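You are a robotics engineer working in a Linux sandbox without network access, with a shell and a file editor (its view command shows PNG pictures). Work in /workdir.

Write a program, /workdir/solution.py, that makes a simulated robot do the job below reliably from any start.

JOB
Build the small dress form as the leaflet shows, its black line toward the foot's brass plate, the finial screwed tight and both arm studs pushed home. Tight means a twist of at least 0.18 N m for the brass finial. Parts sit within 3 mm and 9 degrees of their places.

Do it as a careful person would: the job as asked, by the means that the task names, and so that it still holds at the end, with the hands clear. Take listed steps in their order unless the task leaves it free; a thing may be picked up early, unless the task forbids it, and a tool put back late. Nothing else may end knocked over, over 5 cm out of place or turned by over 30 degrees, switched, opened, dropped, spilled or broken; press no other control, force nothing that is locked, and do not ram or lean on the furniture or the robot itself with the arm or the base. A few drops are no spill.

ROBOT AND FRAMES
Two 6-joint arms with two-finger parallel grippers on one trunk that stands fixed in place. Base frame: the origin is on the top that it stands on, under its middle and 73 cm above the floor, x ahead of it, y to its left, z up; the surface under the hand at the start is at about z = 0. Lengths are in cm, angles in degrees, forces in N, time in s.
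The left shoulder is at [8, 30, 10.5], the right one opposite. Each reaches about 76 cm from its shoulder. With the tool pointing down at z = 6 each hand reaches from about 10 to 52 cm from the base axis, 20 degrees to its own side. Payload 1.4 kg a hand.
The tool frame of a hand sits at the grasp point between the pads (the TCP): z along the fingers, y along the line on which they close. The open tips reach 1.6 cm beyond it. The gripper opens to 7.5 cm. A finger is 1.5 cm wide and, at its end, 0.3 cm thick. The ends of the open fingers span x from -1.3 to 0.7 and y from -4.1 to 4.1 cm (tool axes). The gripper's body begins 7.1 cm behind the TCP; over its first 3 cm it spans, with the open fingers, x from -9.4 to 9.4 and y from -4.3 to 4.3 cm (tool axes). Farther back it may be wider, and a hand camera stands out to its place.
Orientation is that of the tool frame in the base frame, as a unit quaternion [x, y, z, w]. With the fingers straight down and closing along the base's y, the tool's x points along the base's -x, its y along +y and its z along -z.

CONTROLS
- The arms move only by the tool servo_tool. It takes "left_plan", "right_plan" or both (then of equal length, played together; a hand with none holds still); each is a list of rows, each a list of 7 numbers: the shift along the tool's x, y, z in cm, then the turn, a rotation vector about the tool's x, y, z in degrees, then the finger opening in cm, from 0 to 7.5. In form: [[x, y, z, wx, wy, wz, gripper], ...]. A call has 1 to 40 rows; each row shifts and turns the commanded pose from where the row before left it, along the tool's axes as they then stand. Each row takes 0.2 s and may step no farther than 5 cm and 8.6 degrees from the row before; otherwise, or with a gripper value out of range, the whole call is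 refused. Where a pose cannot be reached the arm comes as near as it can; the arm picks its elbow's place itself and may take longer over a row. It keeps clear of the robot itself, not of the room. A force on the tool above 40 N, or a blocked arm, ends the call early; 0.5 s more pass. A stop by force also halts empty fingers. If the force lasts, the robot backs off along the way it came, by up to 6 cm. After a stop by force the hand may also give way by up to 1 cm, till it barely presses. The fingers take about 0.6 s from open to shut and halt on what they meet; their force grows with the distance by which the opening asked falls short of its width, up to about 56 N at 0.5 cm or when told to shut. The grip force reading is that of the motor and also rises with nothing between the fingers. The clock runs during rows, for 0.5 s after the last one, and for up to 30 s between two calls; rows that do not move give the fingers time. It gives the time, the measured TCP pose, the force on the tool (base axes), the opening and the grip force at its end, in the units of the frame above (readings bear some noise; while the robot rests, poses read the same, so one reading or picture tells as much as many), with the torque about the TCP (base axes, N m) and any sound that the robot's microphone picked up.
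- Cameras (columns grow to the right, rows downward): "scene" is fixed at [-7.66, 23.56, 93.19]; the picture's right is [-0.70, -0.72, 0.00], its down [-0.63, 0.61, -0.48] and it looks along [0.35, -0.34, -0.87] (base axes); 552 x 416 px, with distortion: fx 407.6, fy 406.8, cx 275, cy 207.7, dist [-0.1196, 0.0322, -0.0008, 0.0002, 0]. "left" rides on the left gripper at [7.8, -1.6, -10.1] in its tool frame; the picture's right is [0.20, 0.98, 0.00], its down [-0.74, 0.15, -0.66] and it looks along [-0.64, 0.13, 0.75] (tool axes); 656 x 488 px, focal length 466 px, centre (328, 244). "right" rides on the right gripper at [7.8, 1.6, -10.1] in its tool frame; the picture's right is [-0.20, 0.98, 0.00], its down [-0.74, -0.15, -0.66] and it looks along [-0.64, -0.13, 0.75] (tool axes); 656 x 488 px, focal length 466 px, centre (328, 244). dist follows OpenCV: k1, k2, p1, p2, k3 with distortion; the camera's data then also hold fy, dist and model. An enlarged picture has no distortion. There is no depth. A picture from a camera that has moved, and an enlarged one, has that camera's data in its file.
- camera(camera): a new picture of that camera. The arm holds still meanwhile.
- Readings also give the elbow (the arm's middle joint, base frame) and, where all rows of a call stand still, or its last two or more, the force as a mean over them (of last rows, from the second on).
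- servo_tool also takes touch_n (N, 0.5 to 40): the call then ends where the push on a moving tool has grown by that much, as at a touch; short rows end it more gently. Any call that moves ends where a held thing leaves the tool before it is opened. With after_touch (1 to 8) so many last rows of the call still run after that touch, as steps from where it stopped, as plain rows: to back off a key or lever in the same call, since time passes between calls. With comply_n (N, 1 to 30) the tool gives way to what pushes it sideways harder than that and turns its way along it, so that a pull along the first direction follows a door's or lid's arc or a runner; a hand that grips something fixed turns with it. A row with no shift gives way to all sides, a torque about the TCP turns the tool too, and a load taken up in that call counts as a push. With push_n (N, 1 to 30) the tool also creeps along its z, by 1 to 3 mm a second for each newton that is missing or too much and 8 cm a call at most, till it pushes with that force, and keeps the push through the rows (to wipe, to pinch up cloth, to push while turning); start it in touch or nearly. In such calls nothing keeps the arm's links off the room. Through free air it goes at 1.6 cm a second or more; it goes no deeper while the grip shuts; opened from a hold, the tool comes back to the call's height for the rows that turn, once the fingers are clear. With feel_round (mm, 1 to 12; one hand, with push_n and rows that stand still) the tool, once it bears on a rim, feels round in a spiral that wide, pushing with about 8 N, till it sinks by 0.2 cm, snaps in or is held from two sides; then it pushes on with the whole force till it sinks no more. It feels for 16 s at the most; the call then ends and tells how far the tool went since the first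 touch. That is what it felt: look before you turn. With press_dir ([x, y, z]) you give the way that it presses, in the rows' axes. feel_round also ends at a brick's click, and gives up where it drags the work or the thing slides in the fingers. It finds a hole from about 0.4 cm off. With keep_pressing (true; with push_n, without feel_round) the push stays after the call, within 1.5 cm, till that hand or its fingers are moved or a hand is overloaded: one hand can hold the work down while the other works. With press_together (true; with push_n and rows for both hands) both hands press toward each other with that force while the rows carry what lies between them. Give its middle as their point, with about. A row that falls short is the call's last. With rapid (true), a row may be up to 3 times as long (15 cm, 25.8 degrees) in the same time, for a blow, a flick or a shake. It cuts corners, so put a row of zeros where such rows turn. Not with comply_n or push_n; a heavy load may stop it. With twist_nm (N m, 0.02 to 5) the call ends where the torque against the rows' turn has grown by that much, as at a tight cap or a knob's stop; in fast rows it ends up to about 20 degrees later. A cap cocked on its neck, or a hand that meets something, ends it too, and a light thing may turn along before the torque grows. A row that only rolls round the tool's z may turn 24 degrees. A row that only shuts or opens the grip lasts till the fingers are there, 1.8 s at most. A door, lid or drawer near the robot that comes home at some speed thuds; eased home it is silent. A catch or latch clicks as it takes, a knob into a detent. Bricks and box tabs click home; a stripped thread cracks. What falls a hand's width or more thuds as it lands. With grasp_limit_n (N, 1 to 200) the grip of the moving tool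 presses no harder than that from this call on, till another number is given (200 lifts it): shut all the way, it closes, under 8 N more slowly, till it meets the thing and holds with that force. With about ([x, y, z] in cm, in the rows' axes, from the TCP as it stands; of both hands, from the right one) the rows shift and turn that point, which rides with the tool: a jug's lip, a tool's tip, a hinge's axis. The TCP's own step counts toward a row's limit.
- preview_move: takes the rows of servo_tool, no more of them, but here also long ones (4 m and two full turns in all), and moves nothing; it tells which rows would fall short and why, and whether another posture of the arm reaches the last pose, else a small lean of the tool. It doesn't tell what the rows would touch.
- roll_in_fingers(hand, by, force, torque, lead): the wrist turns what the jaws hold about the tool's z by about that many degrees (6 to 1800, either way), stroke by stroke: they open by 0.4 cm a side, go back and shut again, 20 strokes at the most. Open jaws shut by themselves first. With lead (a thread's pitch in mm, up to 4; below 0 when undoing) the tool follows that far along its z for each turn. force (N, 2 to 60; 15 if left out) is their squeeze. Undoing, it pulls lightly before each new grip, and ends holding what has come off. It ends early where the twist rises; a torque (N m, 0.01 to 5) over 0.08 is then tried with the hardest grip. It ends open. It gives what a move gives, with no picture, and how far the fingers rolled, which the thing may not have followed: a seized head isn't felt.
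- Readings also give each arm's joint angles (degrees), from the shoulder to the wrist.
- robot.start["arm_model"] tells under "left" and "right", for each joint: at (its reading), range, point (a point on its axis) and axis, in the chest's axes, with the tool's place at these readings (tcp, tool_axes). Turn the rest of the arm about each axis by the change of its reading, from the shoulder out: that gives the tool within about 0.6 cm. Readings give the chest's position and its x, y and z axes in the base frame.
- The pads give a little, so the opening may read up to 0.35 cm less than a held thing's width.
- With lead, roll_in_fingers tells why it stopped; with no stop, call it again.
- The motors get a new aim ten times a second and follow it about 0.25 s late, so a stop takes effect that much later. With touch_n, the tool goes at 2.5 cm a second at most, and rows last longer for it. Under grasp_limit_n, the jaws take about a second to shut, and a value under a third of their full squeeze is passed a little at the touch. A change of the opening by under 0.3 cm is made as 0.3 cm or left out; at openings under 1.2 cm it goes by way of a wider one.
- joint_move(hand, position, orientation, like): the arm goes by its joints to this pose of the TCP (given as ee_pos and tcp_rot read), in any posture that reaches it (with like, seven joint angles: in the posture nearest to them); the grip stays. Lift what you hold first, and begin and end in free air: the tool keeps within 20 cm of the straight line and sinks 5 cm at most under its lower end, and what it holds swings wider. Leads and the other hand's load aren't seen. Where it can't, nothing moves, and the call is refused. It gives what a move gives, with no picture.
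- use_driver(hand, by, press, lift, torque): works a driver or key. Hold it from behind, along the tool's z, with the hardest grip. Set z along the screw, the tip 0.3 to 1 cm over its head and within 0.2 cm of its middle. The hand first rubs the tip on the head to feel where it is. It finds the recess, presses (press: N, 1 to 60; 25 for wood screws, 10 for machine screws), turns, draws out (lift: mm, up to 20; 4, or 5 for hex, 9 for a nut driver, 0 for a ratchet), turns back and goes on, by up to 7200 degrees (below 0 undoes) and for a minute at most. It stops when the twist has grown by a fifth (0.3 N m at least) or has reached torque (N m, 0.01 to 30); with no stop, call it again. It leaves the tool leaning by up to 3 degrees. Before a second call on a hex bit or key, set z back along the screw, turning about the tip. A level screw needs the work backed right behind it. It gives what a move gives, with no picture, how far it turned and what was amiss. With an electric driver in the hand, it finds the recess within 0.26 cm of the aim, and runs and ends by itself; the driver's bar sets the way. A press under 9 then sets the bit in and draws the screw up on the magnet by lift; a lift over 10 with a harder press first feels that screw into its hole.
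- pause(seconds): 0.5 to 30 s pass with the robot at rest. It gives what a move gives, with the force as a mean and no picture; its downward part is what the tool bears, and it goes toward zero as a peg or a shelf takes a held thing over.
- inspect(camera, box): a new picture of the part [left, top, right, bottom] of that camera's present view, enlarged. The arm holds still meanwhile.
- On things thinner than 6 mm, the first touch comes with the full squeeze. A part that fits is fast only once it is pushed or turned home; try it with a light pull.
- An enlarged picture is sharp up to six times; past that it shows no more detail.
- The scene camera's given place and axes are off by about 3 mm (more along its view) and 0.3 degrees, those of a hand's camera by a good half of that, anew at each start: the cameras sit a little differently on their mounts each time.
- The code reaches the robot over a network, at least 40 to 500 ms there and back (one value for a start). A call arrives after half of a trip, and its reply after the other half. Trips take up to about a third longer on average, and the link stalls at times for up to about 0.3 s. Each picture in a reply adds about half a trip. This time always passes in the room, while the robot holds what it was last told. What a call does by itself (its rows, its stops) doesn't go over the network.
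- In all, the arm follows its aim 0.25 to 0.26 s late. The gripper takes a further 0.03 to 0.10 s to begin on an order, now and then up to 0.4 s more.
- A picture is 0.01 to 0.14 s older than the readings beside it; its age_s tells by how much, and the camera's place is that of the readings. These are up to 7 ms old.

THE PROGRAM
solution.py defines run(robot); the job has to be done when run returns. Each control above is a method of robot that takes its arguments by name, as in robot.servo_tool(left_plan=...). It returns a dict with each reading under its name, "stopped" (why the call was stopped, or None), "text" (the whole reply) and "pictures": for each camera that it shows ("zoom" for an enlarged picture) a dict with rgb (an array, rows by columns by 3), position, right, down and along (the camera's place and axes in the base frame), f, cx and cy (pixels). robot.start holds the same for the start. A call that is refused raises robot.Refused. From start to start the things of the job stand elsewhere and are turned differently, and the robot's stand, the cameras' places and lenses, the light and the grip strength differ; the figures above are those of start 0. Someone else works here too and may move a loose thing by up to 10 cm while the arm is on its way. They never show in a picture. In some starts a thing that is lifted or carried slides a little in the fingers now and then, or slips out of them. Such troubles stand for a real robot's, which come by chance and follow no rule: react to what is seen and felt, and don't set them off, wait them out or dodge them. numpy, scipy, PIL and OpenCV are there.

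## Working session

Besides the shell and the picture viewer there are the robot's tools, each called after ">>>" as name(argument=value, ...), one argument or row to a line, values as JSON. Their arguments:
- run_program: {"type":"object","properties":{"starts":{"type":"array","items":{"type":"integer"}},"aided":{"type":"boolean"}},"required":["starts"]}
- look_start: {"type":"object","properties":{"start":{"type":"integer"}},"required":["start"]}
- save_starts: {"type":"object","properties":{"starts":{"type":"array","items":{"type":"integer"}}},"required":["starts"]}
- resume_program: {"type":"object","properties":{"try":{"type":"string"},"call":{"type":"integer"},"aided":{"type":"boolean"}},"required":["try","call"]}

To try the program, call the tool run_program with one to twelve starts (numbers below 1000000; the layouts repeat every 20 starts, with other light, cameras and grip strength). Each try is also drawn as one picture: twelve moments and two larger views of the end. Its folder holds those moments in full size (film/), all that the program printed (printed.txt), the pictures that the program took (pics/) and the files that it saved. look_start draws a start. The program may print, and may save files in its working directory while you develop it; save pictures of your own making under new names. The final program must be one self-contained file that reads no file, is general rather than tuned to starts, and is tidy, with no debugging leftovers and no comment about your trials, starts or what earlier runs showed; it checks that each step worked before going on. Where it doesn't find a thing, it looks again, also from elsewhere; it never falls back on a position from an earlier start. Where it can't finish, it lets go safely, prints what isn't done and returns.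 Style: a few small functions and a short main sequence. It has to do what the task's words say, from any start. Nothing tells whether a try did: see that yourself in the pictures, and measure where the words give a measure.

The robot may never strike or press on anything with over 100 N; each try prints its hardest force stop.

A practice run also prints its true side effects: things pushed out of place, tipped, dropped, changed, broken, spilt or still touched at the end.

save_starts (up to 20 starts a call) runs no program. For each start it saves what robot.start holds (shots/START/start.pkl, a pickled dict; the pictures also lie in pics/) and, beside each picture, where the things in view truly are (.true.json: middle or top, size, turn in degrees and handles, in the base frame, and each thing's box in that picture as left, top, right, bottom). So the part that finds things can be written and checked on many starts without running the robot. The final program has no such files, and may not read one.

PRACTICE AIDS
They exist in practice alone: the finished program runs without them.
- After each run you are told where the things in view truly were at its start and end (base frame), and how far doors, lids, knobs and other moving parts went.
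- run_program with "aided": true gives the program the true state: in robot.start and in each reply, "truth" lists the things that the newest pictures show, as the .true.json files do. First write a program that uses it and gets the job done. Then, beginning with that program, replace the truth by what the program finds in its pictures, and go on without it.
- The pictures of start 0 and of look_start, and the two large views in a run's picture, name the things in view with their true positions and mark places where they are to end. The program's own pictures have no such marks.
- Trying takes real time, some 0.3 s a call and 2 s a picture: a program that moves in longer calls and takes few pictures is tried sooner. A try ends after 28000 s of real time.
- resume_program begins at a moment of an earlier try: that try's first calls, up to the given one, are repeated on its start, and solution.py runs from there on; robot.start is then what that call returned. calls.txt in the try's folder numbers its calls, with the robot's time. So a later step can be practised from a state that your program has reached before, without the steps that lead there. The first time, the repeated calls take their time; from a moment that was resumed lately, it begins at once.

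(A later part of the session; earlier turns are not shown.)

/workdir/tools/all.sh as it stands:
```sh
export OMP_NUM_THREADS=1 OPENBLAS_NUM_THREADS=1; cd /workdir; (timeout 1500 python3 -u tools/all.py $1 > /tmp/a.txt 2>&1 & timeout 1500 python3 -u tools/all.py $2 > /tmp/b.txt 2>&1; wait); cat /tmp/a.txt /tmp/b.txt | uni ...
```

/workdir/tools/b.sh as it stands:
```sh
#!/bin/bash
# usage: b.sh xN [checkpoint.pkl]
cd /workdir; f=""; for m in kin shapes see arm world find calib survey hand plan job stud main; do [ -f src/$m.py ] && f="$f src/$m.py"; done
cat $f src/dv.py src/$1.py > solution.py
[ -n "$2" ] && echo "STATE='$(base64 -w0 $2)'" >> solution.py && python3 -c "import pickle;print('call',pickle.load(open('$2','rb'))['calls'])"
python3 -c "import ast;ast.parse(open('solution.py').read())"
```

```bash
cd /workdir && cat src/stud.py src/dv.py tools/all.py
```

```text
# ---------------------------------------------------------------- the finial

def orbit_of(arm, place):
    """Grasps of the finial all round its axis, as far as the arm gets in one clockwise sweep."""
    radial = np.degrees(np.arctan2(*(place[:3, 3] - BASE[arm.hand])[1::-1])) - heading_of(place)
    grasps = np.array([grasp_of("finial", radial + by, 62, behind=-0.7, height=1.9) for by in range(70, -71, -5)])
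    good = arm.fits(place @ grasps, spare=12, opening=5.5, skip=tuple(SEATS), alone=True)
    runs = np.split(np.arange(len(good)), np.flatnonzero(np.diff(good)) + 1)
    return grasps[max(runs, key=lambda run: good[run].sum())] if good.any() else grasps[:0]


def start_finial(cell):
    """Set the finial on the column's thread and give it the first turn."""
    arm, top = fetch(cell, "finial"), cell.places["foot"] @ up(26.7)

    def at(tip, height, by=0):
        return tip @ pose([0, 0, height], rot(2, by)) @ inv(arm.hold)

    turns = np.arange(-60, 61, 5)
    turns = turns[arm.joints(at(top, 1.3, turns))[1] > 8]
    rest(arm.other)
    arm.travel(at(top, 2.5))
    vantage([arm.other], *watching(arm, top, at(top, 0, [0, turns[0], turns[-1]])))
    for attempt in range(8):
        arm.go((at(top, 0.8), 0, 5))
        tip = line_up(arm, top)
        arm.settle(at(tip, 1.3, turns[-1]), at(tip, 0.35, turns[-1]), 0.1)
        arm.go((at(tip, -0.3, turns[-1]), 0, 4), *[(at(tip, -0.4, by), (0, 0, -3.5), 2) for by in turns[::-1]])
        tip = line_up(arm, top)
        miss = (inv(tip) @ arm.tool @ arm.hold)[:3, 3]
        dev_log("finial on", miss, quiet=True)  #dev
        if miss[2] < -0.3 and np.hypot(*miss[:2]) < 0.3:
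            let_go(arm, 5.5, top @ up(-0.5))
            arm.go((backed(arm.aim, 3), 0, 4))
            return
        arm.go((up(1.3) @ arm.aim, 0, 4))
    raise Trouble("the finial does not take the thread")


def go_to_finial(cell):
    """Bring the better placed hand round the finial, to the end of its sweep; returns the arm and the sweep's grasps."""
    finial = cell.places["finial"]
    arm = max(cell.arms, key=lambda arm: len(orbit_of(arm, finial)))
    grasps = orbit_of(arm, finial)
    rest(arm.other)
    arm.jaws(5.5)
    arm.travel(up(2) @ finial @ backed(grasps[len(grasps) // 2], 2))
    arm.go(*[(finial @ grasp, 0, 1) for grasp in grasps[len(grasps) // 2:]])
    return arm, grasps


def sweep_back(arm, finial, grasps):
    """Go back round the finial with open fingers; returns its place as seen from both ends of the sweep."""
    first = arm.look()
    arm.go(*[(finial @ grasp, 0, 1) for grasp in grasps[::-1]])
    moved = triangulate([first, arm.look()], {"finial": finial}, finial[:3, 3])
    return pose((moved @ finial)[:3, 3], finial[:3, :3])


def tighten_finial(cell):
    """Screw the finial down stroke by stroke, until the twist is well above what the free thread took."""
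    arm, grasps = go_to_finial(cell)
    foot, axis, idle = cell.places["foot"], cell.places["finial"], []
    for stroke in range(600 // len(grasps)):
        axis = sweep_back(arm, axis, grasps)
        arm.settle(up(0.5) @ axis @ grasps[0], axis @ grasps[0], 0.3)
        arm.jaws(0)
        twists = []
        for part in np.array_split(grasps[1:], 4):
            arm.go(*[(axis @ grasp, 0, 1) for grasp in part], (axis @ part[-1], 0, 3))
            twists.append(arm.reply[arm.hand + "_moment"][2])
            gain = twists[-1] - (np.median(idle[:7], 0)[len(twists) - 1] if idle else 0.1)
            if gain > TIGHT:
                break
        idle.append(twists)
        dev_log("stroke", stroke, axis[:3, 3], np.array(twists), arm.width, quiet=True)  #dev
        arm.go((nudge(arm.aim, axis[:3, 3], np.array([0, 0, 0, 0, 0, 4.0 * (gain > TIGHT)])), 0, 2))
        arm.jaws(5.5)
        if gain > TIGHT:
            cell.places["finial"] = foot @ up(SEATS["finial"])
            arm.go((backed(arm.aim, 3), 0, 4))
            return
    raise Trouble("the finial does not come tight")


TIGHT = 0.29

# ---------------------------------------------------------------- the arm studs

# A stud as it lies: the origin under its head, x along its pin and z up.
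PIN = 1.6
LYING = pose([0, 0, PIN], np.array([[0, 0, -1], [0, -1, 0], [-1, 0, 0]]))


def stud_grasp(heading, tilt):
    """A grasp of a stud's head with the fingers kept behind its underside."""
    tool = tool_pose([0, 0, 0], heading, tilt)
    outline = apply(tool, np.vstack([np.linspace((0.63, 0, 1.5), (0.74, 0, -1.35)),
                                     np.linspace((-0.45, 0, 1.5), (-2.72, 0, -1.35))]))
    height = -apply(tool, [0.1, 0, 1.5])[0, 2] - 0.1 - 0.6 * np.cos(np.radians(tilt))
    ahead = outline[outline[:, 2] + height < 1.3, 0].max()
    return LYING @ pose([-ahead - 0.3, 0, height]) @ tool


def stud_way(cell, name, hole):
    """The best grip that takes a stud from the holder to a hole, and the turn about its axis that goes with it."""
    rolls, spins = np.arange(-45, 46, 15), np.arange(0, 360, 10)
    best, others = (Grip(None, None, 0, np.inf), 0), ("shoulder", "bust", "neck", *STUDS)
    leaning = pose([(0, 0, -1.6), (0, 0, -1), (0, 0, 3)], rot(1, [-6, STUD_LEAN, 0]))
    for arm in cell.arms:
        for heading, tilt in ((0, 56), (0, 45), (0, 32), (0, 20), (180, -22), (180, -10), (180, 0), (180, 12)):
            grasps = pose(rotation=rot(2, rolls)) @ stud_grasp(heading, tilt)
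            tool, drawn = cell.places[name] @ up(np.array([[0], [2.2]])) @ grasps
            taking = strain(arm, np.stack([tool, backed(tool), drawn, up(6) @ drawn], 1), 4.5, ("holder", *STUDS))
            taking += np.abs(rolls) / 100 + heading / 600
            if taking.min() < best[0].cost:
                grasps = pose(rotation=rot(2, spins)) @ stud_grasp(heading, tilt)
                costs = taking.min() + 2 * strain(arm, hole @ leaning @ grasps[:, None], 3.5, others)
                if costs.min() < best[0].cost:
                    best = Grip(arm, grasps[costs.argmin()], 4.5, costs.min()), rolls[taking.argmin()] - spins[costs.argmin()]
    return best


def start_stud(cell, name, hole):
    """Get a stud far enough into its hole to stay: lean it, slide it down over the hole and work it in."""
    if name in cell.places:
        grip, spin = stud_way(cell, name, hole)
        if not grip.arm:
            raise Trouble(f"no way to bring {name} to its hole")
        cell.places[name] = cell.places[name] @ pose(rotation=rot(2, spin))
        take(grip, name)
    arm = cell.left if cell.left.held == name else cell.right

    def leg(height, down=0.0, side=0.0, lean=(0, 0), push=0.0, rows=4):
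        return mouth @ pose([down, side, height], turn([*lean, 0])) @ inv(arm.hold), -push * mouth[:3, 2], rows

    def caught():
        heights = []
        for down in (1, -1):
            arm.go(leg(-1.3, down, 0, (0, -2), 1.5, 7))
            heights.append((arm.tool @ arm.hold)[2, 3])
        dev_log("caught", np.array(heights), true_studs(cell), quiet=True)  #dev
        return np.ptp(heights) < 0.55

    mouth = hole
    rest(arm.other)
    arm.travel(leg(3)[0])
    vantage([arm.other], *watching(arm, hole, [leg(3)[0], leg(-1.8)[0], leg(1, lean=(0, STUD_LEAN))[0]]))
    for aside in (0, 0, 0.25, -0.25, 0, 0.45, -0.45, 0):
        arm.go((hole @ up(1.8) @ inv(arm.hold), 0, 5))
        mouth, leaning = pose(line_up(arm, hole)[:3, 3], hole[:3, :3]) @ pose([0, aside, 0]), (0, STUD_LEAN)
        arm.settle(leg(1.5, -0.6, 0, leaning)[0], leg(0.6, -0.6, 0, leaning)[0])
        mouth = mouth @ up(-(inv(hole) @ mouth)[2, 3])
        arm.go(leg(-1, -0.6, 0, leaning, 1, 7), leg(-1.1, 0.8, 0, leaning, 1.5, 9),
               leg(-1.3, 0.4, 0, (3, 6), 1.5), leg(-1.5, 0.1, 0, (-3, 0), 2))
        wiggle = [leg(-1.8, *way, 3) for way in WIGGLE]
        arm.go(*wiggle)
        dev_log("stud pushed", (inv(hole) @ mouth)[:3, 3], (inv(mouth) @ arm.tool @ arm.hold)[:3, 3], true_studs(cell), quiet=True)  #dev
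        if caught() or caught():
            arm.go(*wiggle, leg(-1.3, -0.1, 0, (0, -2), 0.5))
            arm.go((arm.tool, 0, 3))
            let_go(arm, 3.5, hole @ up(-0.4))
            arm.go((pose(3.5 * hole[:3, 2]) @ arm.aim, 0, 6))
            return
    raise Trouble(f"{name} does not go into its hole")


STUD_LEAN = 12
WIGGLE = [(0, 0, (0, -6)), (0, 0, (5, -2)), (0, 0, (-5, -2)), (-0.4, 0, (0, -2)), (0, 0.5, (0, -2)),
          (0, -0.5, (0, -2)), (0, 0, (0, -2))]


PRESSERS = np.array([pose([0, 0, PIN + 0.25 + abs(slant) / 100], rot(2, roll) @ rot(1, 180 - slant)) @ pose([-0.1, 0, -1.55])
                     for roll in range(0, 360, 6) for slant in range(-24, 25, 4)])


def best_presser(arm, hole):
    """The grip in line with a hole under which the arm's joints bend least when it presses."""
    tools = hole @ up(np.array([-2.6, 3.6])) @ PRESSERS[:, None]
    q, reach = arm.joints(tools)
    good = np.flatnonzero(reach.min(1) > 6)
    moved = forward(arm.hand, q[good, :1] + 0.01 * np.eye(7, 6, -1)) @ [0, 0, 1.6, 1]
    levers = (moved[:, 1:] - moved[:, :1]) @ hole[:, 2] / np.radians(0.01)
    costs = (levers**2 / arm.GAINS).sum(1) / 10 + (1 - reach[good].min(1) / 15).clip(0)
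    for k in np.argsort(costs)[:10]:
        if strain(arm, tools[good[k], None], 3.6, ("shoulder", "bust", *STUDS))[0] < np.inf:
            return Grip(arm, PRESSERS[good[k]], 3.6, costs[k])
    return Grip(arm, None, 0, np.inf)


def face_hole(arm, hole, name):
    """Bring a hand before the stud in a hole, or shut before the bare hole; returns its poses at the touch and at the end."""
    home, grip = hole @ up(-PIN if name else -PIN - 0.25), best_presser(arm, hole)
    if grip.grasp is None:
        raise Trouble(f"the {arm.hand} hand cannot press on the form's side")
    stud = arm.places.get(name, home)
    arm.jaws(grip.opening if name else 0)
    arm.travel(hole @ up(3.6) @ grip.grasp)
    for distance in (3, 2):
        arm.go((stud @ up(distance) @ grip.grasp, 0, 4))
        face = stud @ up(PIN + 0.25)
        moved = triangulate([arm.look()], {name: stud} if name else {"hole": face}, face[:3, 3])
        stud = pose((moved @ face - face)[:3, 3]) @ stud
    arm.settle(stud @ up(1.7) @ grip.grasp, stud @ up(0 if name else 0.6) @ grip.grasp)
    return stud @ grip.grasp, stud @ up((inv(stud) @ home)[2, 3]) @ grip.grasp


def press_studs(cell, force):
    """Squeeze the form between both hands, which pushes the studs in it home."""
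    holes = sorted(cell.places["shoulder"] @ STUD_HOLES, key=lambda hole: -hole[1, 3])
    names = [next((name for name in STUDS if gap(hole, cell.places[name])[0] < 2), None) for hole in holes]
    rest(cell.right)
    hands = [(arm, hole[:3, 2], *face_hole(arm, hole, name)) for arm, hole, name in zip(cell.arms, holes, names)]
    for arm in cell.arms:
        arm.jaws(0)
    for step, share in enumerate((*np.linspace(0, 1, 11), *np.linspace(0.87, 0, 8))):
        for arm, outward, touch, home in hands[::(-1)**step]:
            arm.go((between(touch, home, [min(step / 6, 1)])[0], -force * share * outward, 3))
        dev_log("press", share, [((arm.tool - home)[:3, 3] @ holes[0][:3, :3], round(arm.reply[arm.hand + "_contact_force"] @ outward)) for arm, outward, touch, home in hands], quiet=True)  #dev
    for arm, name in zip(cell.arms, names):
        if name:
            arm.jaws(3.6)
    for arm, outward, _, home in hands:
        arm.go((pose(5 * outward) @ home, 0, 6))


def stud_holes(cell):
    """Which stud is to go into which hole, and how awkward that is."""
    holes = cell.places["shoulder"] @ STUD_HOLES
    costs = [sum(stud_way(cell, name, hole)[0].cost for name, hole in zip(STUDS, holes[::way])) for way in (1, -1)]
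    return dict(zip(STUDS, holes[::1 if costs[0] <= costs[1] else -1])), min(costs)


def crown(places):
    """The dark and the brass part on top of the form."""
    return {name: places[name] for name in ("neck plate", "finial")}


def stands_out(cell, name):
    """How far a stud is from home, as seen from the form's front or back."""
    home = cell.holes[name] @ up(-PIN)
    arm = vantage(cell.arms, "foot", home[:3, 3] + [0, 0, 2], lambda sights: 9 * np.abs(sights @ home[:3, 2] + 0.1))
    if not arm:
        raise Trouble(f"no place to look at {name} from")
    view = arm.look()
    tie(view, crown(cell.places))
    spread = (*(0.08 + 0.8 * np.abs(home[:3, 2])), 2, 2, 2)
    found = fit([view], MESHES[name], [home @ up(0.4)], 1.2, spread, (name,))
    dev_fit(view, name, found)  #dev
    dev_log("stands out", NF[0], name, found.score, (inv(home) @ found.pose)[:3, 3], true_studs(cell), quiet=True)  #dev
    if found.score < 0.35:
        raise Lost(name)
    return (inv(home) @ found.pose)[2, 3]


def fit_stud(cell, name):
    cell.holes = cell.holes or stud_holes(cell)[0]
    hole = cell.holes[name]
    if name not in cell.places or gap(hole, cell.places[name])[0] > 2:
        start_stud(cell, name, hole)
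    for force in (29, 34, 37):
        press_studs(cell, force)
        left = stands_out(cell, name)
        cell.places[name] = hole @ up(min(left, 1.2) * (left > 0.4) - PIN)
        if left <= 0.4:
            return
    raise Trouble(f"{name} does not go home")
import pickle,time
from PIL import Image
np.set_printoptions(precision=2,suppress=True,linewidth=200)
NAMES={'black foot':'foot','turned stem':'stem','brass finial':'finial','dress form leaflet':'leaflet','parts holder':'holder'}
def tname(t): return NAMES.get(t['name'],t['name'].replace(' section',''))
def tpose(t):
    n=tname(t);return pose(t['centre'],rot(2,t['yaw']))@pose([0,.2 if n=='bust' else 0,-t['size'][2]/2])
def truths(r): return {tname(t):tpose(t) for t in r.get('truth',[]) if 'stud' not in t['name']}
def tr(r,n): return [(t['centre'],t['yaw'],t['tilt']) for t in r.get('truth',[]) if tname(t)==n]
def extra(r): return [l for l in r['text'].split('\n') if not l.startswith(('left_','right_','chest','t:','left joints','right joints','stops so far'))]
def dev_reply(a):
    e=extra(a.reply)
    if e: dev_log('   !',a.hand,a.reply.get('t'),str(e)[:150],quiet='short' in str(e))
def proj(c,P):
    d=np.asarray(P,float)-c['position'];z=d@c['along'];x=d@c['right']/z;y=d@c['down']/z
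    if 'dist' in c:
        k=c['dist'];r2=x*x+y*y;g=1+k[0]*r2+k[1]*r2*r2;x,y=x*g,y*g
    return np.stack([c['cx']+c['f']*x,c['cy']+c.get('fy',c['f'])*y],-1),z
def snap(robot,name,cam,box=None,**extra):
    r=robot.camera(camera=cam) if box is None else robot.inspect(camera=cam,box=[int(b) for b in box])
    p=r['pictures'][cam if box is None else 'zoom']
    Image.fromarray(p['rgb']).save(name+'.png')
    pickle.dump(dict(cam={k:v for k,v in p.items() if k!='rgb'},r={k:v for k,v in r.items() if k!='pictures'},**extra),open(name+'.pkl','wb'))
    return r
def mount0(h):
    s=1 if h=='right' else -1
    M=np.array([[-.2*s,.98,0],[-.74,-.15*s,-.66],[-.64,-.13*s,.755]]).T
    return pose([7.8,1.6*s,-10.1],Rotation.from_matrix(M).as_matrix())
def draw(view,items,im=None,skip=None):
    im=view.rgb.copy() if im is None else im
    for mesh,P,col,*sk in items:
        pts=visible_outline(view,mesh,P,sk)[0]
        for u in view.project(pts): cv2.circle(im,tuple((u*16).round().astype(int)),14,col,-1,cv2.LINE_AA,4)
    return im
def label(im,s): cv2.putText(im,s,(4,22),0,0.7,(0,0,0),4);cv2.putText(im,s,(4,22),0,0.7,(255,255,0),2);return im
def dev_view(a,v): pass
def save_view(name,v,**extra):
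    Image.fromarray(v.rgb).save(name+'.png',compress_level=1);pickle.dump(dict({k:x for k,x in v.__dict__.items() if k not in('rgb','blocked')},**extra),open(name+'.pkl','wb'))
def load_view(name):
    v=View.__new__(View);v.__dict__.update(pickle.load(open(name+'.pkl','rb')));v.rgb=np.array(Image.open(name+'.png').convert('RGB'));v.blocked=None;return v
OPT=[]
def dev_options(o): OPT.append(sorted(o,key=lambda x:-x[1].score))
def fmt(a): return f'{a:.2f}' if isinstance(a,(float,np.floating)) else str(a)
def dev_log(*a,quiet=False):
    s=' '.join(map(fmt,a));open('log.txt','a').write(s+'\n')
    if not quiet and str(a[0]) not in('sight',' cost','mount'): print(s)
PV=["every row is in reach"]
def dev_preview(a,r):
    k=''.join(c for c in r['text'] if not c.isdigit())
    if k not in PV: PV.append(k);print('PREVIEW',{k:v for k,v in r.items() if k not in('truth',)})
NF=[0]
def dev_fit(view,name,f,mesh=None,skip=None):
    NF[0]+=1;im=view.rgb.copy();pts=visible_outline(view,mesh or MESHES[name],f.pose,skip or (name,))[0]
    for u in view.project(pts): cv2.circle(im,tuple((u*16).round().astype(int)),12,(255,0,255),-1,cv2.LINE_AA,4)
    Image.fromarray(label(im[::-1,::-1].copy(),f'{NF[0]} {name} {f.score:.2f}')).save(f'f{NF[0]:03}.jpg',quality=88)
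TRUE={};RAW={};CALLS=[0];STATE=None
class Spy:
    def __init__(s,robot): s.r=robot;s.start=robot.start;s.Refused=robot.Refused;s.note(robot.start)
    def note(s,r):
        TRUE.update(truths(r));RAW.update({tname(t):t for t in r.get('truth',[])})
    def __getattr__(s,k):
        def g(**kw):
            CALLS[0]+=1;r=getattr(s.r,k)(**kw);s.note(r);return r
        return g
KEEP=('errors','mount','given_mount','held','hold','weight','bias','force','command','posture','opening')
def checkpoint(c,tag):
    st=dict(calls=CALLS[0],cell={k:v for k,v in c.__dict__.items() if k not in('robot','left','right','arms','scene')},arms=[{k:getattr(a,k) for k in KEEP} for a in c.arms],reply={k:v for k,v in c.left.reply.items() if k!='pictures'})
    pickle.dump(st,open(f'ck_{tag.replace(" ","_")}.pkl','wb'));dev_log('CK',tag,CALLS[0],c.left.reply['t'],quiet=True)
def start(robot):
    r=Spy(robot)
    if STATE is None: return Cell(r)
    import base64;st=pickle.loads(base64.b64decode(STATE));CALLS[0]=st['calls'];r.start=st['reply'];c=Cell(r)
    c.places.update(st['cell'].pop('places'));c.__dict__.update(st['cell'])
    for a,d in zip(c.arms,st['arms']): a.__dict__.update(d)
    return c
def truly(c,*names,cams=('scene','right','left')):
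    o={}
    for cam in cams:
        for t in c.robot.camera(camera=cam).get('truth',[]):
            if tname(t) in names: o.setdefault(tname(t),(t['centre'],t['yaw'],t['tilt']))
        if len(o)==len(names): break
    return o
def true_studs(c):
    if not RAW: return
    T=[t for cam in ('right','left') for t in c.robot.camera(camera=cam).get('truth',[])];S=[t for t in T if tname(t)=='shoulder']
    if S: return sorted({(*((np.array(t['centre'])-S[0]['centre'])@rot(2,S[0]['yaw'])).round(2).tolist(),t['tilt']) for t in T if 'stud' in t['name'] and t['centre'][2]>10}),S[0]['centre'],S[0]['tilt']
NT=[0]
def dev_trouble(c,t):
    import traceback
    NT[0]+=1;dev_log('TROUBLE',NT[0],CALLS[0],c.left.reply['t'],t,'<',' '.join(f.name for f in traceback.extract_tb(t.__traceback__)[1:]))
    for cam in('scene','left','right'): snap(c.robot,f't{NT[0]}{cam}',cam)
    if NT[0]>=MAXT: raise SystemExit
MAXT=8
def dev_end(c): pass
import sys
exec(open('/workdir/tools/sim.py').read())
for s in map(int,sys.argv[1:]): simrun(s)
```

```bash
cd /workdir && tools/b.sh x0 && wc solution.py && cat tools/sim.py && (nohup bash tools/all.sh "12 4 6 7 8 9" "13 14 15 16 17 18 19" > /tmp/mock.txt 2>&1 &)
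```

```text
  2319  13694 111424 solution.py
exec(open('/workdir/tools/off.py').read())
os.makedirs('/tmp/simwd',exist_ok=True)
class Kin:
    class Refused(Exception): pass
    def __init__(s):
        s.T={h:forward(h,np.array([25 if h=='left' else -25,-50,120,10,0,0.])) for h in BASE};s.w=dict(left=7.5,right=7.5);s.t=0;s.start=s.reply();s.cell=None
    def reply(s):
        r=dict(stopped=None,text='',t=round(s.t))
        for h,T in s.T.items(): r.update({h+'_ee_pos':T[:3,3],h+'_tcp_rot':Rotation.from_matrix(T[:3,:3]).as_quat(),h+'_grip_width':s.w[h]})
        return r
    def preview_move(s,**k): return dict(text='every row is in reach')
    def servo_tool(s,**k):
        for h in BASE:
            for r in k.get(h+'_plan',[]): s.T[h]=s.T[h]@pose(r[:3],turn(r[3:6]));s.t+=.2;s.w[h]=r[6] or (s.w[h] if getattr(s.cell,h).held else s.w[h]-2.3)
        s.t+=1;return s.reply()
    def joint_move(s,**k): return s.reply()
def locate(arm,name): pass
def check_hold(arm): pass
def dev_preview(*a): pass
LOG=[]
def dev_log(*a,quiet=False): LOG.append(' '.join(map(fmt,a)))
def simcell(T):
    c=Cell.__new__(Cell);c.robot=Kin();c.robot.cell=c;c.places=dict(T)
    if 'holder' in T: c.places.update({n:T['holder']@a for n,a in RACKED.items()})
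    c.left,c.right=c.arms=[Arm(c.robot,h,c.places) for h in('left','right')];c.left.other,c.right.other=c.right,c.left
    for a in c.arms: a.mount=mount0(a.hand)
    c.top=cv2.convexHull(np.array([p[:2,3] for p in T.values()]+[b[:2] for b in BASE.values()],'f4'));return c
def dev_reply(a): pass
def line_up(arm,name,mouth): return mouth
def checkpoint(c,tag): pass
def simck(path,s=5):
    st=pickle.load(open(path,'rb'));c=simcell(layout(s));c.places.clear();c.places.update(st['cell'].pop('places'));c.__dict__.update(st['cell'])
    for a,d in zip(c.arms,st['arms']): a.__dict__.update(d);c.robot.T[a.hand]=a.command;a.reply=st['reply']
    return c
class FV: eye=np.zeros(3)
def locate(arm,name):
    v=FV();v.eye=(arm.tool@arm.mount)[:3,3];return v
def line_vote(view,name,place): return 1 if place is SIMC[-1].places[name] else -1
SIMC=[];_sc=simcell
def simcell(T): SIMC.append(_sc(T));return SIMC[-1]
def line_up(arm,mouth): return mouth
def locate(arm,name,spread=None):
    v=FV();v.eye=(arm.tool@arm.mount)[:3,3];return v
def triangulate(*a): return np.eye(4)
def tie(*a): pass
def fit(views,mesh,guesses,*a,**k): return Fit(guesses[0]@up(-.4*(mesh in(MESHES['stud 1'],MESHES['stud 2']))),.8,1)
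def dev_fit(*a): pass
def true_studs(c): pass
def keep_track(c): pass
def survey(c): pass
Arm.look=lambda a:None
LEAN=[0]
def lean_of(c):
    for a in c.arms: stand_aside(a,c.scene.eye,apply(c.places['foot'],[(0,0,27),(0,0,1)]))
    LEAN[0]+=1;return np.array([LEAN[0]%2,0,0.])
_rp=Kin.reply
def _reply(s):
    r=_rp(s);s.n=getattr(s,'n',0)+1
    for h in BASE:
        r[h+'_moment']=[0,0,.5];r[h+'_contact_force']=np.zeros(3)
        a=getattr(getattr(s,'cell',None),h,None)
        if a and a.held in STUDS and abs((a.aim@a.hold)[2,3]-21.08)>.9 and abs((a.aim@a.hold)[2,3]-21.08)<1.1: r[h+'_ee_pos']=r[h+'_ee_pos']-[0,0,(a.aim@a.hold)[2,3]-21.08]
    return r
Kin.reply=_reply
def simrun(s):
    c=simcell(layout(s));c.holes=None;j=json.load(open(f'/workdir/shots/{s}/pics/000_scene.json'));c.scene=View(dict(pickle.load(open(f'/workdir/shots/{s}/start.pkl','rb'))['pictures']['scene']),c.blocked);LOG.clear();T=[]
    for title,step in STEPS.items():
        t=time.time()
        for k in range(3):
            try:
                if k: recover(c,Trouble())
                step[0](c,*step[1:]);break
            except Trouble as e:
                import traceback;print('  ',s,title,'FAIL',e,[f.name for f in traceback.extract_tb(e.__traceback__)[1:]])
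        else: break
        T.append(round(time.time()-t))
    print(s,[l for l in LOG if l.startswith(('site','NO'))],'moves',' '.join(l.split()[1] for l in LOG if l.startswith('move')),'t',round(c.robot.t),'cpu',T[1:2],sum(T));return c
del STEPS['find the parts']
Arm.bent=lambda a,q,f:forward(a.hand,q)
```

>>> run_program(
  starts=[5,1,3,11],
  aided=true,
)

```text
start 5: the program ran to its end; ended at 1332 s after 901 calls; force stops 0; side effects: none; picture: runs/043_start5/film.png
truly, at the start (base frame, cm): black foot middle [24.7, 0.1, 1.7], turned 162.0 degrees; column middle [36.3, -17.1, 13.5], turned -80.0 degrees; turned stem middle [29.0, -31.7, 1.9], turned -159.0 degrees; hem plate middle [32.5, 20.7, 0.4], turned 53.0 degrees; hip section middle [47.5, 38.6, 1.8], turned -56.0 degrees; waist section middle [43.4, -29.4, 1.6], turned -1.0 degrees; rib section middle [16.2, 14.5, 1.0], turned 43.0 degrees; bust section middle [44.4, 25.3, 1.3], turned -170.0 degrees; shoulder section middle [23.8, 35.7, 1.7], turned 167.0 degrees; neck section middle [10.3, -0.6, 0.9], turned 43.0 degrees; neck plate middle [25.9, -41.4, 0.4], turned 64.0 degrees; arm stud middle [29.2, -16.4, 4.0], turned 99.0 degrees; brass finial middle [39.6, -39.4, 1.4], turned 172.0 degrees; parts holder middle [33.3, -17.6, 2.5], turned -80.0 degrees; dress form leaflet middle [63.1, 1.9, 13.3], turned -93.0 degrees
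truly, at the end (base frame, cm): black foot middle [28.8, 0.0, 1.7], turned 103.0 degrees; column middle [28.8, -0.1, 14.1], turned -77.0 degrees; turned stem middle [28.7, -0.1, 5.7], turned -67.0 degrees; hem plate middle [28.8, -0.1, 8.0], turned -77.0 degrees; hip section middle [28.6, -0.1, 10.2], turned 103.0 degrees; waist section middle [28.8, -0.1, 13.6], turned 102.0 degrees; rib section middle [29.0, 0.0, 16.2], turned 103.0 degrees; bust section middle [29.2, 0.1, 18.5], turned 103.0 degrees; shoulder section middle [23.8, 35.7, 1.7], turned 167.0 degrees; neck section middle [10.3, -0.6, 0.9], turned 43.0 degrees; neck plate middle [25.9, -41.4, 0.4], turned 64.0 degrees; arm stud middle [29.8, -16.1, 4.0], turned 122.0 degrees; arm stud middle [30.5, -19.8, 4.0], turned 56.0 degrees; brass finial middle [39.6, -39.4, 1.4], turned 172.0 degrees
    -0.  ]
 [ 68.39 -46.04 149.09  67.75  43.37  79.21]]
PREVIEW left hand would fall short: row 2, 3 (row 2: the arm would meet the robot's body; short by 0.5 cm and 0.0 degrees; no clear posture reaches the last pose from here; it does with the tool turned by [-5.0, 12.0, -7.0] degrees about the base axes)
TROUBLE 4 847 1262.50 the left arm cannot go that way < thread fetch take close_on settle go play
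PREVIEW left hand would fall short: row 27 (row 27: the arm would meet the robot's body; short by 0.5 cm and 0.0 degrees; no clear posture reaches the last pose from here; it does with the tool turned by [-10.0, 3.0, -10.0] degrees about the base axes)
way [[-23.27   0.06 123.46  75.28 -34.   -57.81]
 [-25.88  12.44 106.31  76.32 -31.11 -49.45]
 [ 67.17 -36.94 135.74  74.68  43.83  84.38]
 [ 68.36 -45.46 150.32  66.06  43.39  79.38]]
PREVIEW left hand would fall short: row 19 (row 19: the arm would meet the robot's body; short by 0.5 cm and 2.0 degrees; no clear posture reaches the last pose from here; it does with the tool turned by [-10.0, 3.0, -10.0] degrees about the base axes)
way [[-23.02   0.72 122.69  75.19 -33.11 -57.31]
 [ 35.7  -19.98 101.64  84.    12.42  19.76]
 [ 68.36 -45.46 150.32  66.06  43.39  79.38]]
PREVIEW left hand would fall short: row 3 (row 3: the arm would meet the robot's body; short by 1.0 cm and 1.0 degrees; no clear posture reaches the last pose from here; it does with the tool turned by [-5.0, 12.0, -7.0] degrees about the base axes)
TROUBLE 5 865 1282.00 the left arm cannot go that way < thread fetch take close_on settle go play
PREVIEW left hand would fall short: row 2, 3 (row 2: the arm would meet the robot's body; short by 1.1 cm and 1.0 degrees; no clear posture reaches the last pose from here; it does with the tool turned by [-5.0, 12.0, -7.0] degrees about the base axes)
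TROUBLE 6 879 1303.60 the left arm cannot go that way < thread fetch take close_on settle go play
PREVIEW left hand would fall short: row 2, 3 (row 2: the arm would meet the robot's body; short by 0.6 cm and 0.0 degrees; no clear posture reaches the last pose from here; it does with the tool turned by [-5.0, 12.0, -7.0] degrees about the base axes)
TROUBLE 7 893 1322.30 the left arm cannot go that way < thread fetch take close_on settle go play
Stopped: the left arm cannot go that way. Not done: thread the shoulder, thread the neck, thread the neck plate, start the finial, tighten the finial, push stud 1 home, push stud 2 home, stand the form upright.

start 1: the program crashed; ended at 2648 s after 1847 calls; force stops 0; side effects: none; picture: runs/043_start1/film.png
truly, at the start (base frame, cm): black foot middle [23.5, -0.2, 1.7], turned 37.0 degrees; column middle [36.8, -18.4, 13.5], turned -94.0 degrees; turned stem middle [18.8, -41.2, 1.9], turned 47.0 degrees; hem plate middle [25.4, 28.4, 0.4], turned -61.0 degrees; hip section middle [39.5, 23.0, 1.8], turned 55.0 degrees; waist section middle [40.6, -46.6, 1.6], turned -55.0 degrees; rib section middle [38.4, -2.7, 1.0], turned -101.0 degrees; bust section middle [24.9, 40.4, 1.3], turned -142.0 degrees; neck section middle [30.3, -33.5, 0.9], turned -107.0 degrees; neck plate middle [64.5, -34.4, 0.4], turned -150.0 degrees; arm stud middle [30.1, -16.1, 4.0], turned 86.0 degrees; brass finial middle [17.9, -20.4, 1.4], turned 10.0 degrees; parts holder middle [33.8, -18.2, 2.5], turned -94.0 degrees; dress form leaflet middle [64.0, -4.1, 13.3], turned -89.0 degrees
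truly, at the end (base frame, cm): black foot middle [19.8, -1.9, 1.7], turned 48.0 degrees; hem plate middle [19.8, -1.6, 8.0], turned -131.0 degrees; hip section middle [19.6, -1.4, 10.2], turned 46.0 degrees; waist section middle [19.7, -1.2, 13.6], turned 47.0 degrees; rib section middle [19.9, -1.3, 16.2], turned 46.0 degrees; bust section middle [20.1, -1.3, 18.5], turned 46.0 degrees; shoulder section middle [19.9, -1.0, 21.4], turned 46.0 degrees; neck section middle [19.8, -0.7, 24.0], turned -108.0 degrees; neck plate middle [19.8, -0.7, 25.2], turned -107.0 degrees; arm stud middle [29.9, -16.2, 4.0], turned 160.0 degrees; brass finial middle [19.7, -0.6, 27.0], turned -107.0 degrees; parts holder middle [33.4, -18.6, 2.5], turned -98.0 degrees
   ! right 2249.10 ['heard: thud']
TROUBLE 1 1720 2280.30 the stud 1 is not where it was < fit_stud press_studs face_hole triangulate
TROUBLE 2 1838 2637.80 cannot find: foot < recover find_again from_hands
Traceback (most recent call last):
  File "solution.py", line 2218, in run
    persist(cell, *step)
    ~~~~~~~^^^^^^^^^^^^^
  File "solution.py", line 2182, in persist
    return step(cell, *names)
  File "solution.py", line 1980, in fit_stud
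    start_stud(cell, name, hole)
    ~~~~~~~~~~^^^^^^^^^^^^^^^^^^
  File "solution.py", line 1868, in start_stud
    vantage([arm.other], *watching(arm, hole, [leg(3)[0], leg(-1.8)[0], leg(1, lean=(0, STUD_LEAN))[0]]))
    ~~~~~~~^^^^^^^^^^^^^^^^^^^^^^^^^^^^^^^^^^^^^^^^^^^^^^^^^^^^^^^^^^^^^^^^^^^^^^^^^^^^^^^^^^^^^^^^^^^^^^
  File "solution.py", line 1380, in vantage
    cost, q, arm = min(((*outlook(arm, *wish), arm) for arm in arms), key=lambda option: option[0])
                   ~~~^^^^^^^^^^^^^^^^^^^^^^^^^^^^^^^^^^^^^^^^^^^^^^^^^^^^^^^^^^^^^^^^^^^^^^^^^^^^^
  File "solution.py", line 1380, in <genexpr>
    cost, q, arm = min(((*outlook(arm, *wish), arm) for arm in arms), key=lambda option: option[0])
                          ~~~~~~~^^^^^^^^^^^^
  File "solution.py", line 1373, in outlook
    if not behind_things(arm.places, cameras[k, :3, 3], point[None], company(arm.places, name))[0]:
                                                                     ~~~~~~~^^^^^^^^^^^^^^^^^^
  File "solution.py", line 1194, in company
    return {member: inv(places[group[0]]) @ places[member] for member in group}
                        ~~~~~~^^^^^^^^^^
KeyError: 'foot'

start 3: the program ran to its end; ended at 665 s after 479 calls; force stops 0; side effects: none; picture: runs/043_start3/film.png
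truly, at the start (base frame, cm): black foot middle [36.0, 11.1, 1.7], turned -177.0 degrees; column middle [46.7, -5.7, 13.5], turned -88.0 degrees; turned stem middle [10.0, -1.5, 1.9], turned 114.0 degrees; hem plate middle [15.6, 21.6, 0.4], turned -102.0 degrees; hip section middle [27.5, 43.6, 1.8], turned 77.0 degrees; waist section middle [40.1, -20.1, 1.6], turned -34.0 degrees; rib section middle [41.7, 26.4, 1.0], turned 43.0 degrees; bust section middle [13.0, 43.5, 1.3], turned -98.0 degrees; shoulder section middle [42.4, 50.9, 1.7], turned -34.0 degrees; neck section middle [46.1, 11.9, 0.9], turned 178.0 degrees; neck plate middle [15.9, 3.2, 0.4], turned -87.0 degrees; arm stud middle [39.8, -4.1, 4.0], turned 92.0 degrees; arm stud middle [40.0, -7.8, 4.0], turned 92.0 degrees; brass finial middle [34.0, -3.7, 1.4], turned 16.0 degrees; dress form leaflet middle [62.5, 21.1, 13.3], turned -94.0 degrees; parts holder middle [43.7, -5.8, 2.5], turned -88.0 degrees
truly, at the end (base frame, cm): black foot middle [20.6, 2.3, 1.7], turned 102.0 degrees; column middle [20.6, 2.2, 14.1], turned -78.0 degrees; hem plate middle [15.6, 21.6, 0.4], turned -102.0 degrees; hip section middle [27.5, 43.6, 1.8], turned 77.0 degrees; waist section middle [40.1, -20.1, 1.6], turned -34.0 degrees; rib section middle [41.7, 26.4, 1.0], turned 43.0 degrees; shoulder section middle [42.4, 50.9, 1.7], turned -34.0 degrees; neck section middle [46.1, 11.9, 0.9], turned 178.0 degrees; neck plate middle [26.6, 21.5, 0.4], turned -145.0 degrees
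PREVIEW left hand would fall short: row 7 (row 7: the arm would meet the robot's body; short by 0.4 cm and 0.0 degrees; no clear posture reaches the last pose from here; it does with the tool turned by [3.0, 15.0, 0.0] degrees about the base axes)
TROUBLE 1 360 558.80 the left arm cannot go that way < thread fetch bring take close_on settle play
PREVIEW left hand would fall short: row 7 (row 7: the arm would meet the robot's body; short by 0.3 cm and 0.0 degrees; no clear posture reaches the last pose from here; it does with the tool turned by [3.0, 15.0, 0.0] degrees about the base axes)
TROUBLE 2 381 576.10 the left arm cannot go that way < thread fetch bring take close_on settle play
TROUBLE 3 399 592.90 left arm: a move fell short < thread fetch bring take close_on settle play
PREVIEW left hand would fall short: row 7 (row 7: the arm would meet the robot's body; short by 0.4 cm and 0.0 degrees; no clear posture reaches the last pose from here; it does with the tool turned by [3.0, 15.0, 0.0] degrees about the base axes)
TROUBLE 4 422 613.00 the left arm cannot go that way < thread fetch bring take close_on settle play
PREVIEW left hand would fall short: row 6, 7 (row 6: the arm would meet the robot's body; short by 0.3 cm and 0.0 degrees; no clear posture reaches the last pose from here; it does with the tool turned by [3.0, 15.0, 0.0] degrees about the base axes)
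TROUBLE 5 445 633.00 the left arm cannot go that way < thread fetch bring take close_on settle play
TROUBLE 6 467 652.60 left arm: a move fell short < thread fetch bring take close_on settle play
Stopped: left arm: a move fell short. Not done: thread the hem plate, thread the hip, thread the waist, thread the rib, thread the bust, thread the shoulder, thread the neck, thread the neck plate, start the finial, tighten the finial, push stud 1 home, push stud 2 home, stand the form upright.

start 11: the program crashed; ended at 622 s after 298 calls; force stops 0; side effects: none; picture: runs/043_start11/film.png
truly, at the start (base frame, cm): black foot middle [36.5, 17.0, 1.7], turned -89.0 degrees; column middle [47.1, -5.1, 13.5], turned -98.0 degrees; turned stem middle [26.7, -25.4, 1.9], turned -101.0 degrees; hem plate middle [22.4, 17.3, 0.4], turned 108.0 degrees; hip section middle [49.2, 52.7, 1.8], turned -162.0 degrees; waist section middle [48.0, -21.8, 1.6], turned 171.0 degrees; rib section middle [19.9, 35.6, 1.0], turned 61.0 degrees; bust section middle [33.9, 40.2, 1.3], turned -23.0 degrees; shoulder section middle [46.1, 41.7, 1.7], turned 97.0 degrees; neck section middle [23.5, -13.2, 0.9], turned 89.0 degrees; neck plate middle [25.9, -3.4, 0.4], turned -57.0 degrees; arm stud middle [40.1, -5.9, 4.0], turned 82.0 degrees; brass finial middle [23.7, 6.9, 1.4], turned -129.0 degrees; dress form leaflet middle [62.6, 19.4, 13.3], turned -90.0 degrees; parts holder middle [44.1, -4.6, 2.5], turned -98.0 degrees
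truly, at the end (base frame, cm): black foot middle [36.5, 17.0, 1.7], turned -89.0 degrees; column middle [47.1, -5.1, 13.5], turned -98.0 degrees; turned stem middle [26.7, -25.4, 1.9], turned -101.0 degrees; hem plate middle [22.4, 17.3, 0.4], turned 108.0 degrees; hip section middle [49.2, 52.7, 1.8], turned -162.0 degrees; waist section middle [48.0, -21.8, 1.6], turned 171.0 degrees; rib section middle [19.9, 35.6, 1.0], turned 61.0 degrees; bust section middle [33.9, 40.2, 1.3], turned -23.0 degrees; shoulder section middle [46.1, 41.7, 1.7], turned 97.0 degrees; neck section middle [23.5, -13.2, 0.9], turned 89.0 degrees; neck plate middle [25.1, -8.6, 0.4], turned -68.0 degrees; brass finial middle [23.9, -0.4, 1.3], turned -173.0 degrees; parts holder middle [44.1, -4.6, 2.5], turned -98.0 degrees
TROUBLE 1 142 276.80 the neck plate is not where it was < place_foot bring take check_hold
found again neck plate [25.34 -9.    0.  ]
   ! left 366.20 ['stopped in row 9 (left hand): the held thing left the tool; the commanded pose is now the measured one']
TROUBLE 2 184 367.10 left arm: stopped in row 9 (left hand): the held thing left the tool; the commanded pose is now the measured one < place_foot bring take go play
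TROUBLE 3 291 618.30 cannot find: finial < recover find_again from_hands
Traceback (most recent call last):
  File "solution.py", line 2218, in run
    persist(cell, *step)
    ~~~~~~~^^^^^^^^^^^^^
  File "solution.py", line 2182, in persist
    return step(cell, *names)
  File "solution.py", line 2057, in place_foot
    site = choose_site(cell)
  File "solution.py", line 2036, in choose_site
    moving = np.array([min(grip_cost(grip, name, cell.places[name][None])[0] for grip in table_grips(cell, name))
                       ~~~^^^^^^^^^^^^^^^^^^^^^^^^^^^^^^^^^^^^^^^^^^^^^^^^^^^^^^^^^^^^^^^^^^^^^^^^^^^^^^^^^^^^^^^
  File "solution.py", line 2036, in <genexpr>
    moving = np.array([min(grip_cost(grip, name, cell.places[name][None])[0] for grip in table_grips(cell, name))
                                                 ~~~~~~~~~~~^^^^^^
KeyError: 'finial'
```

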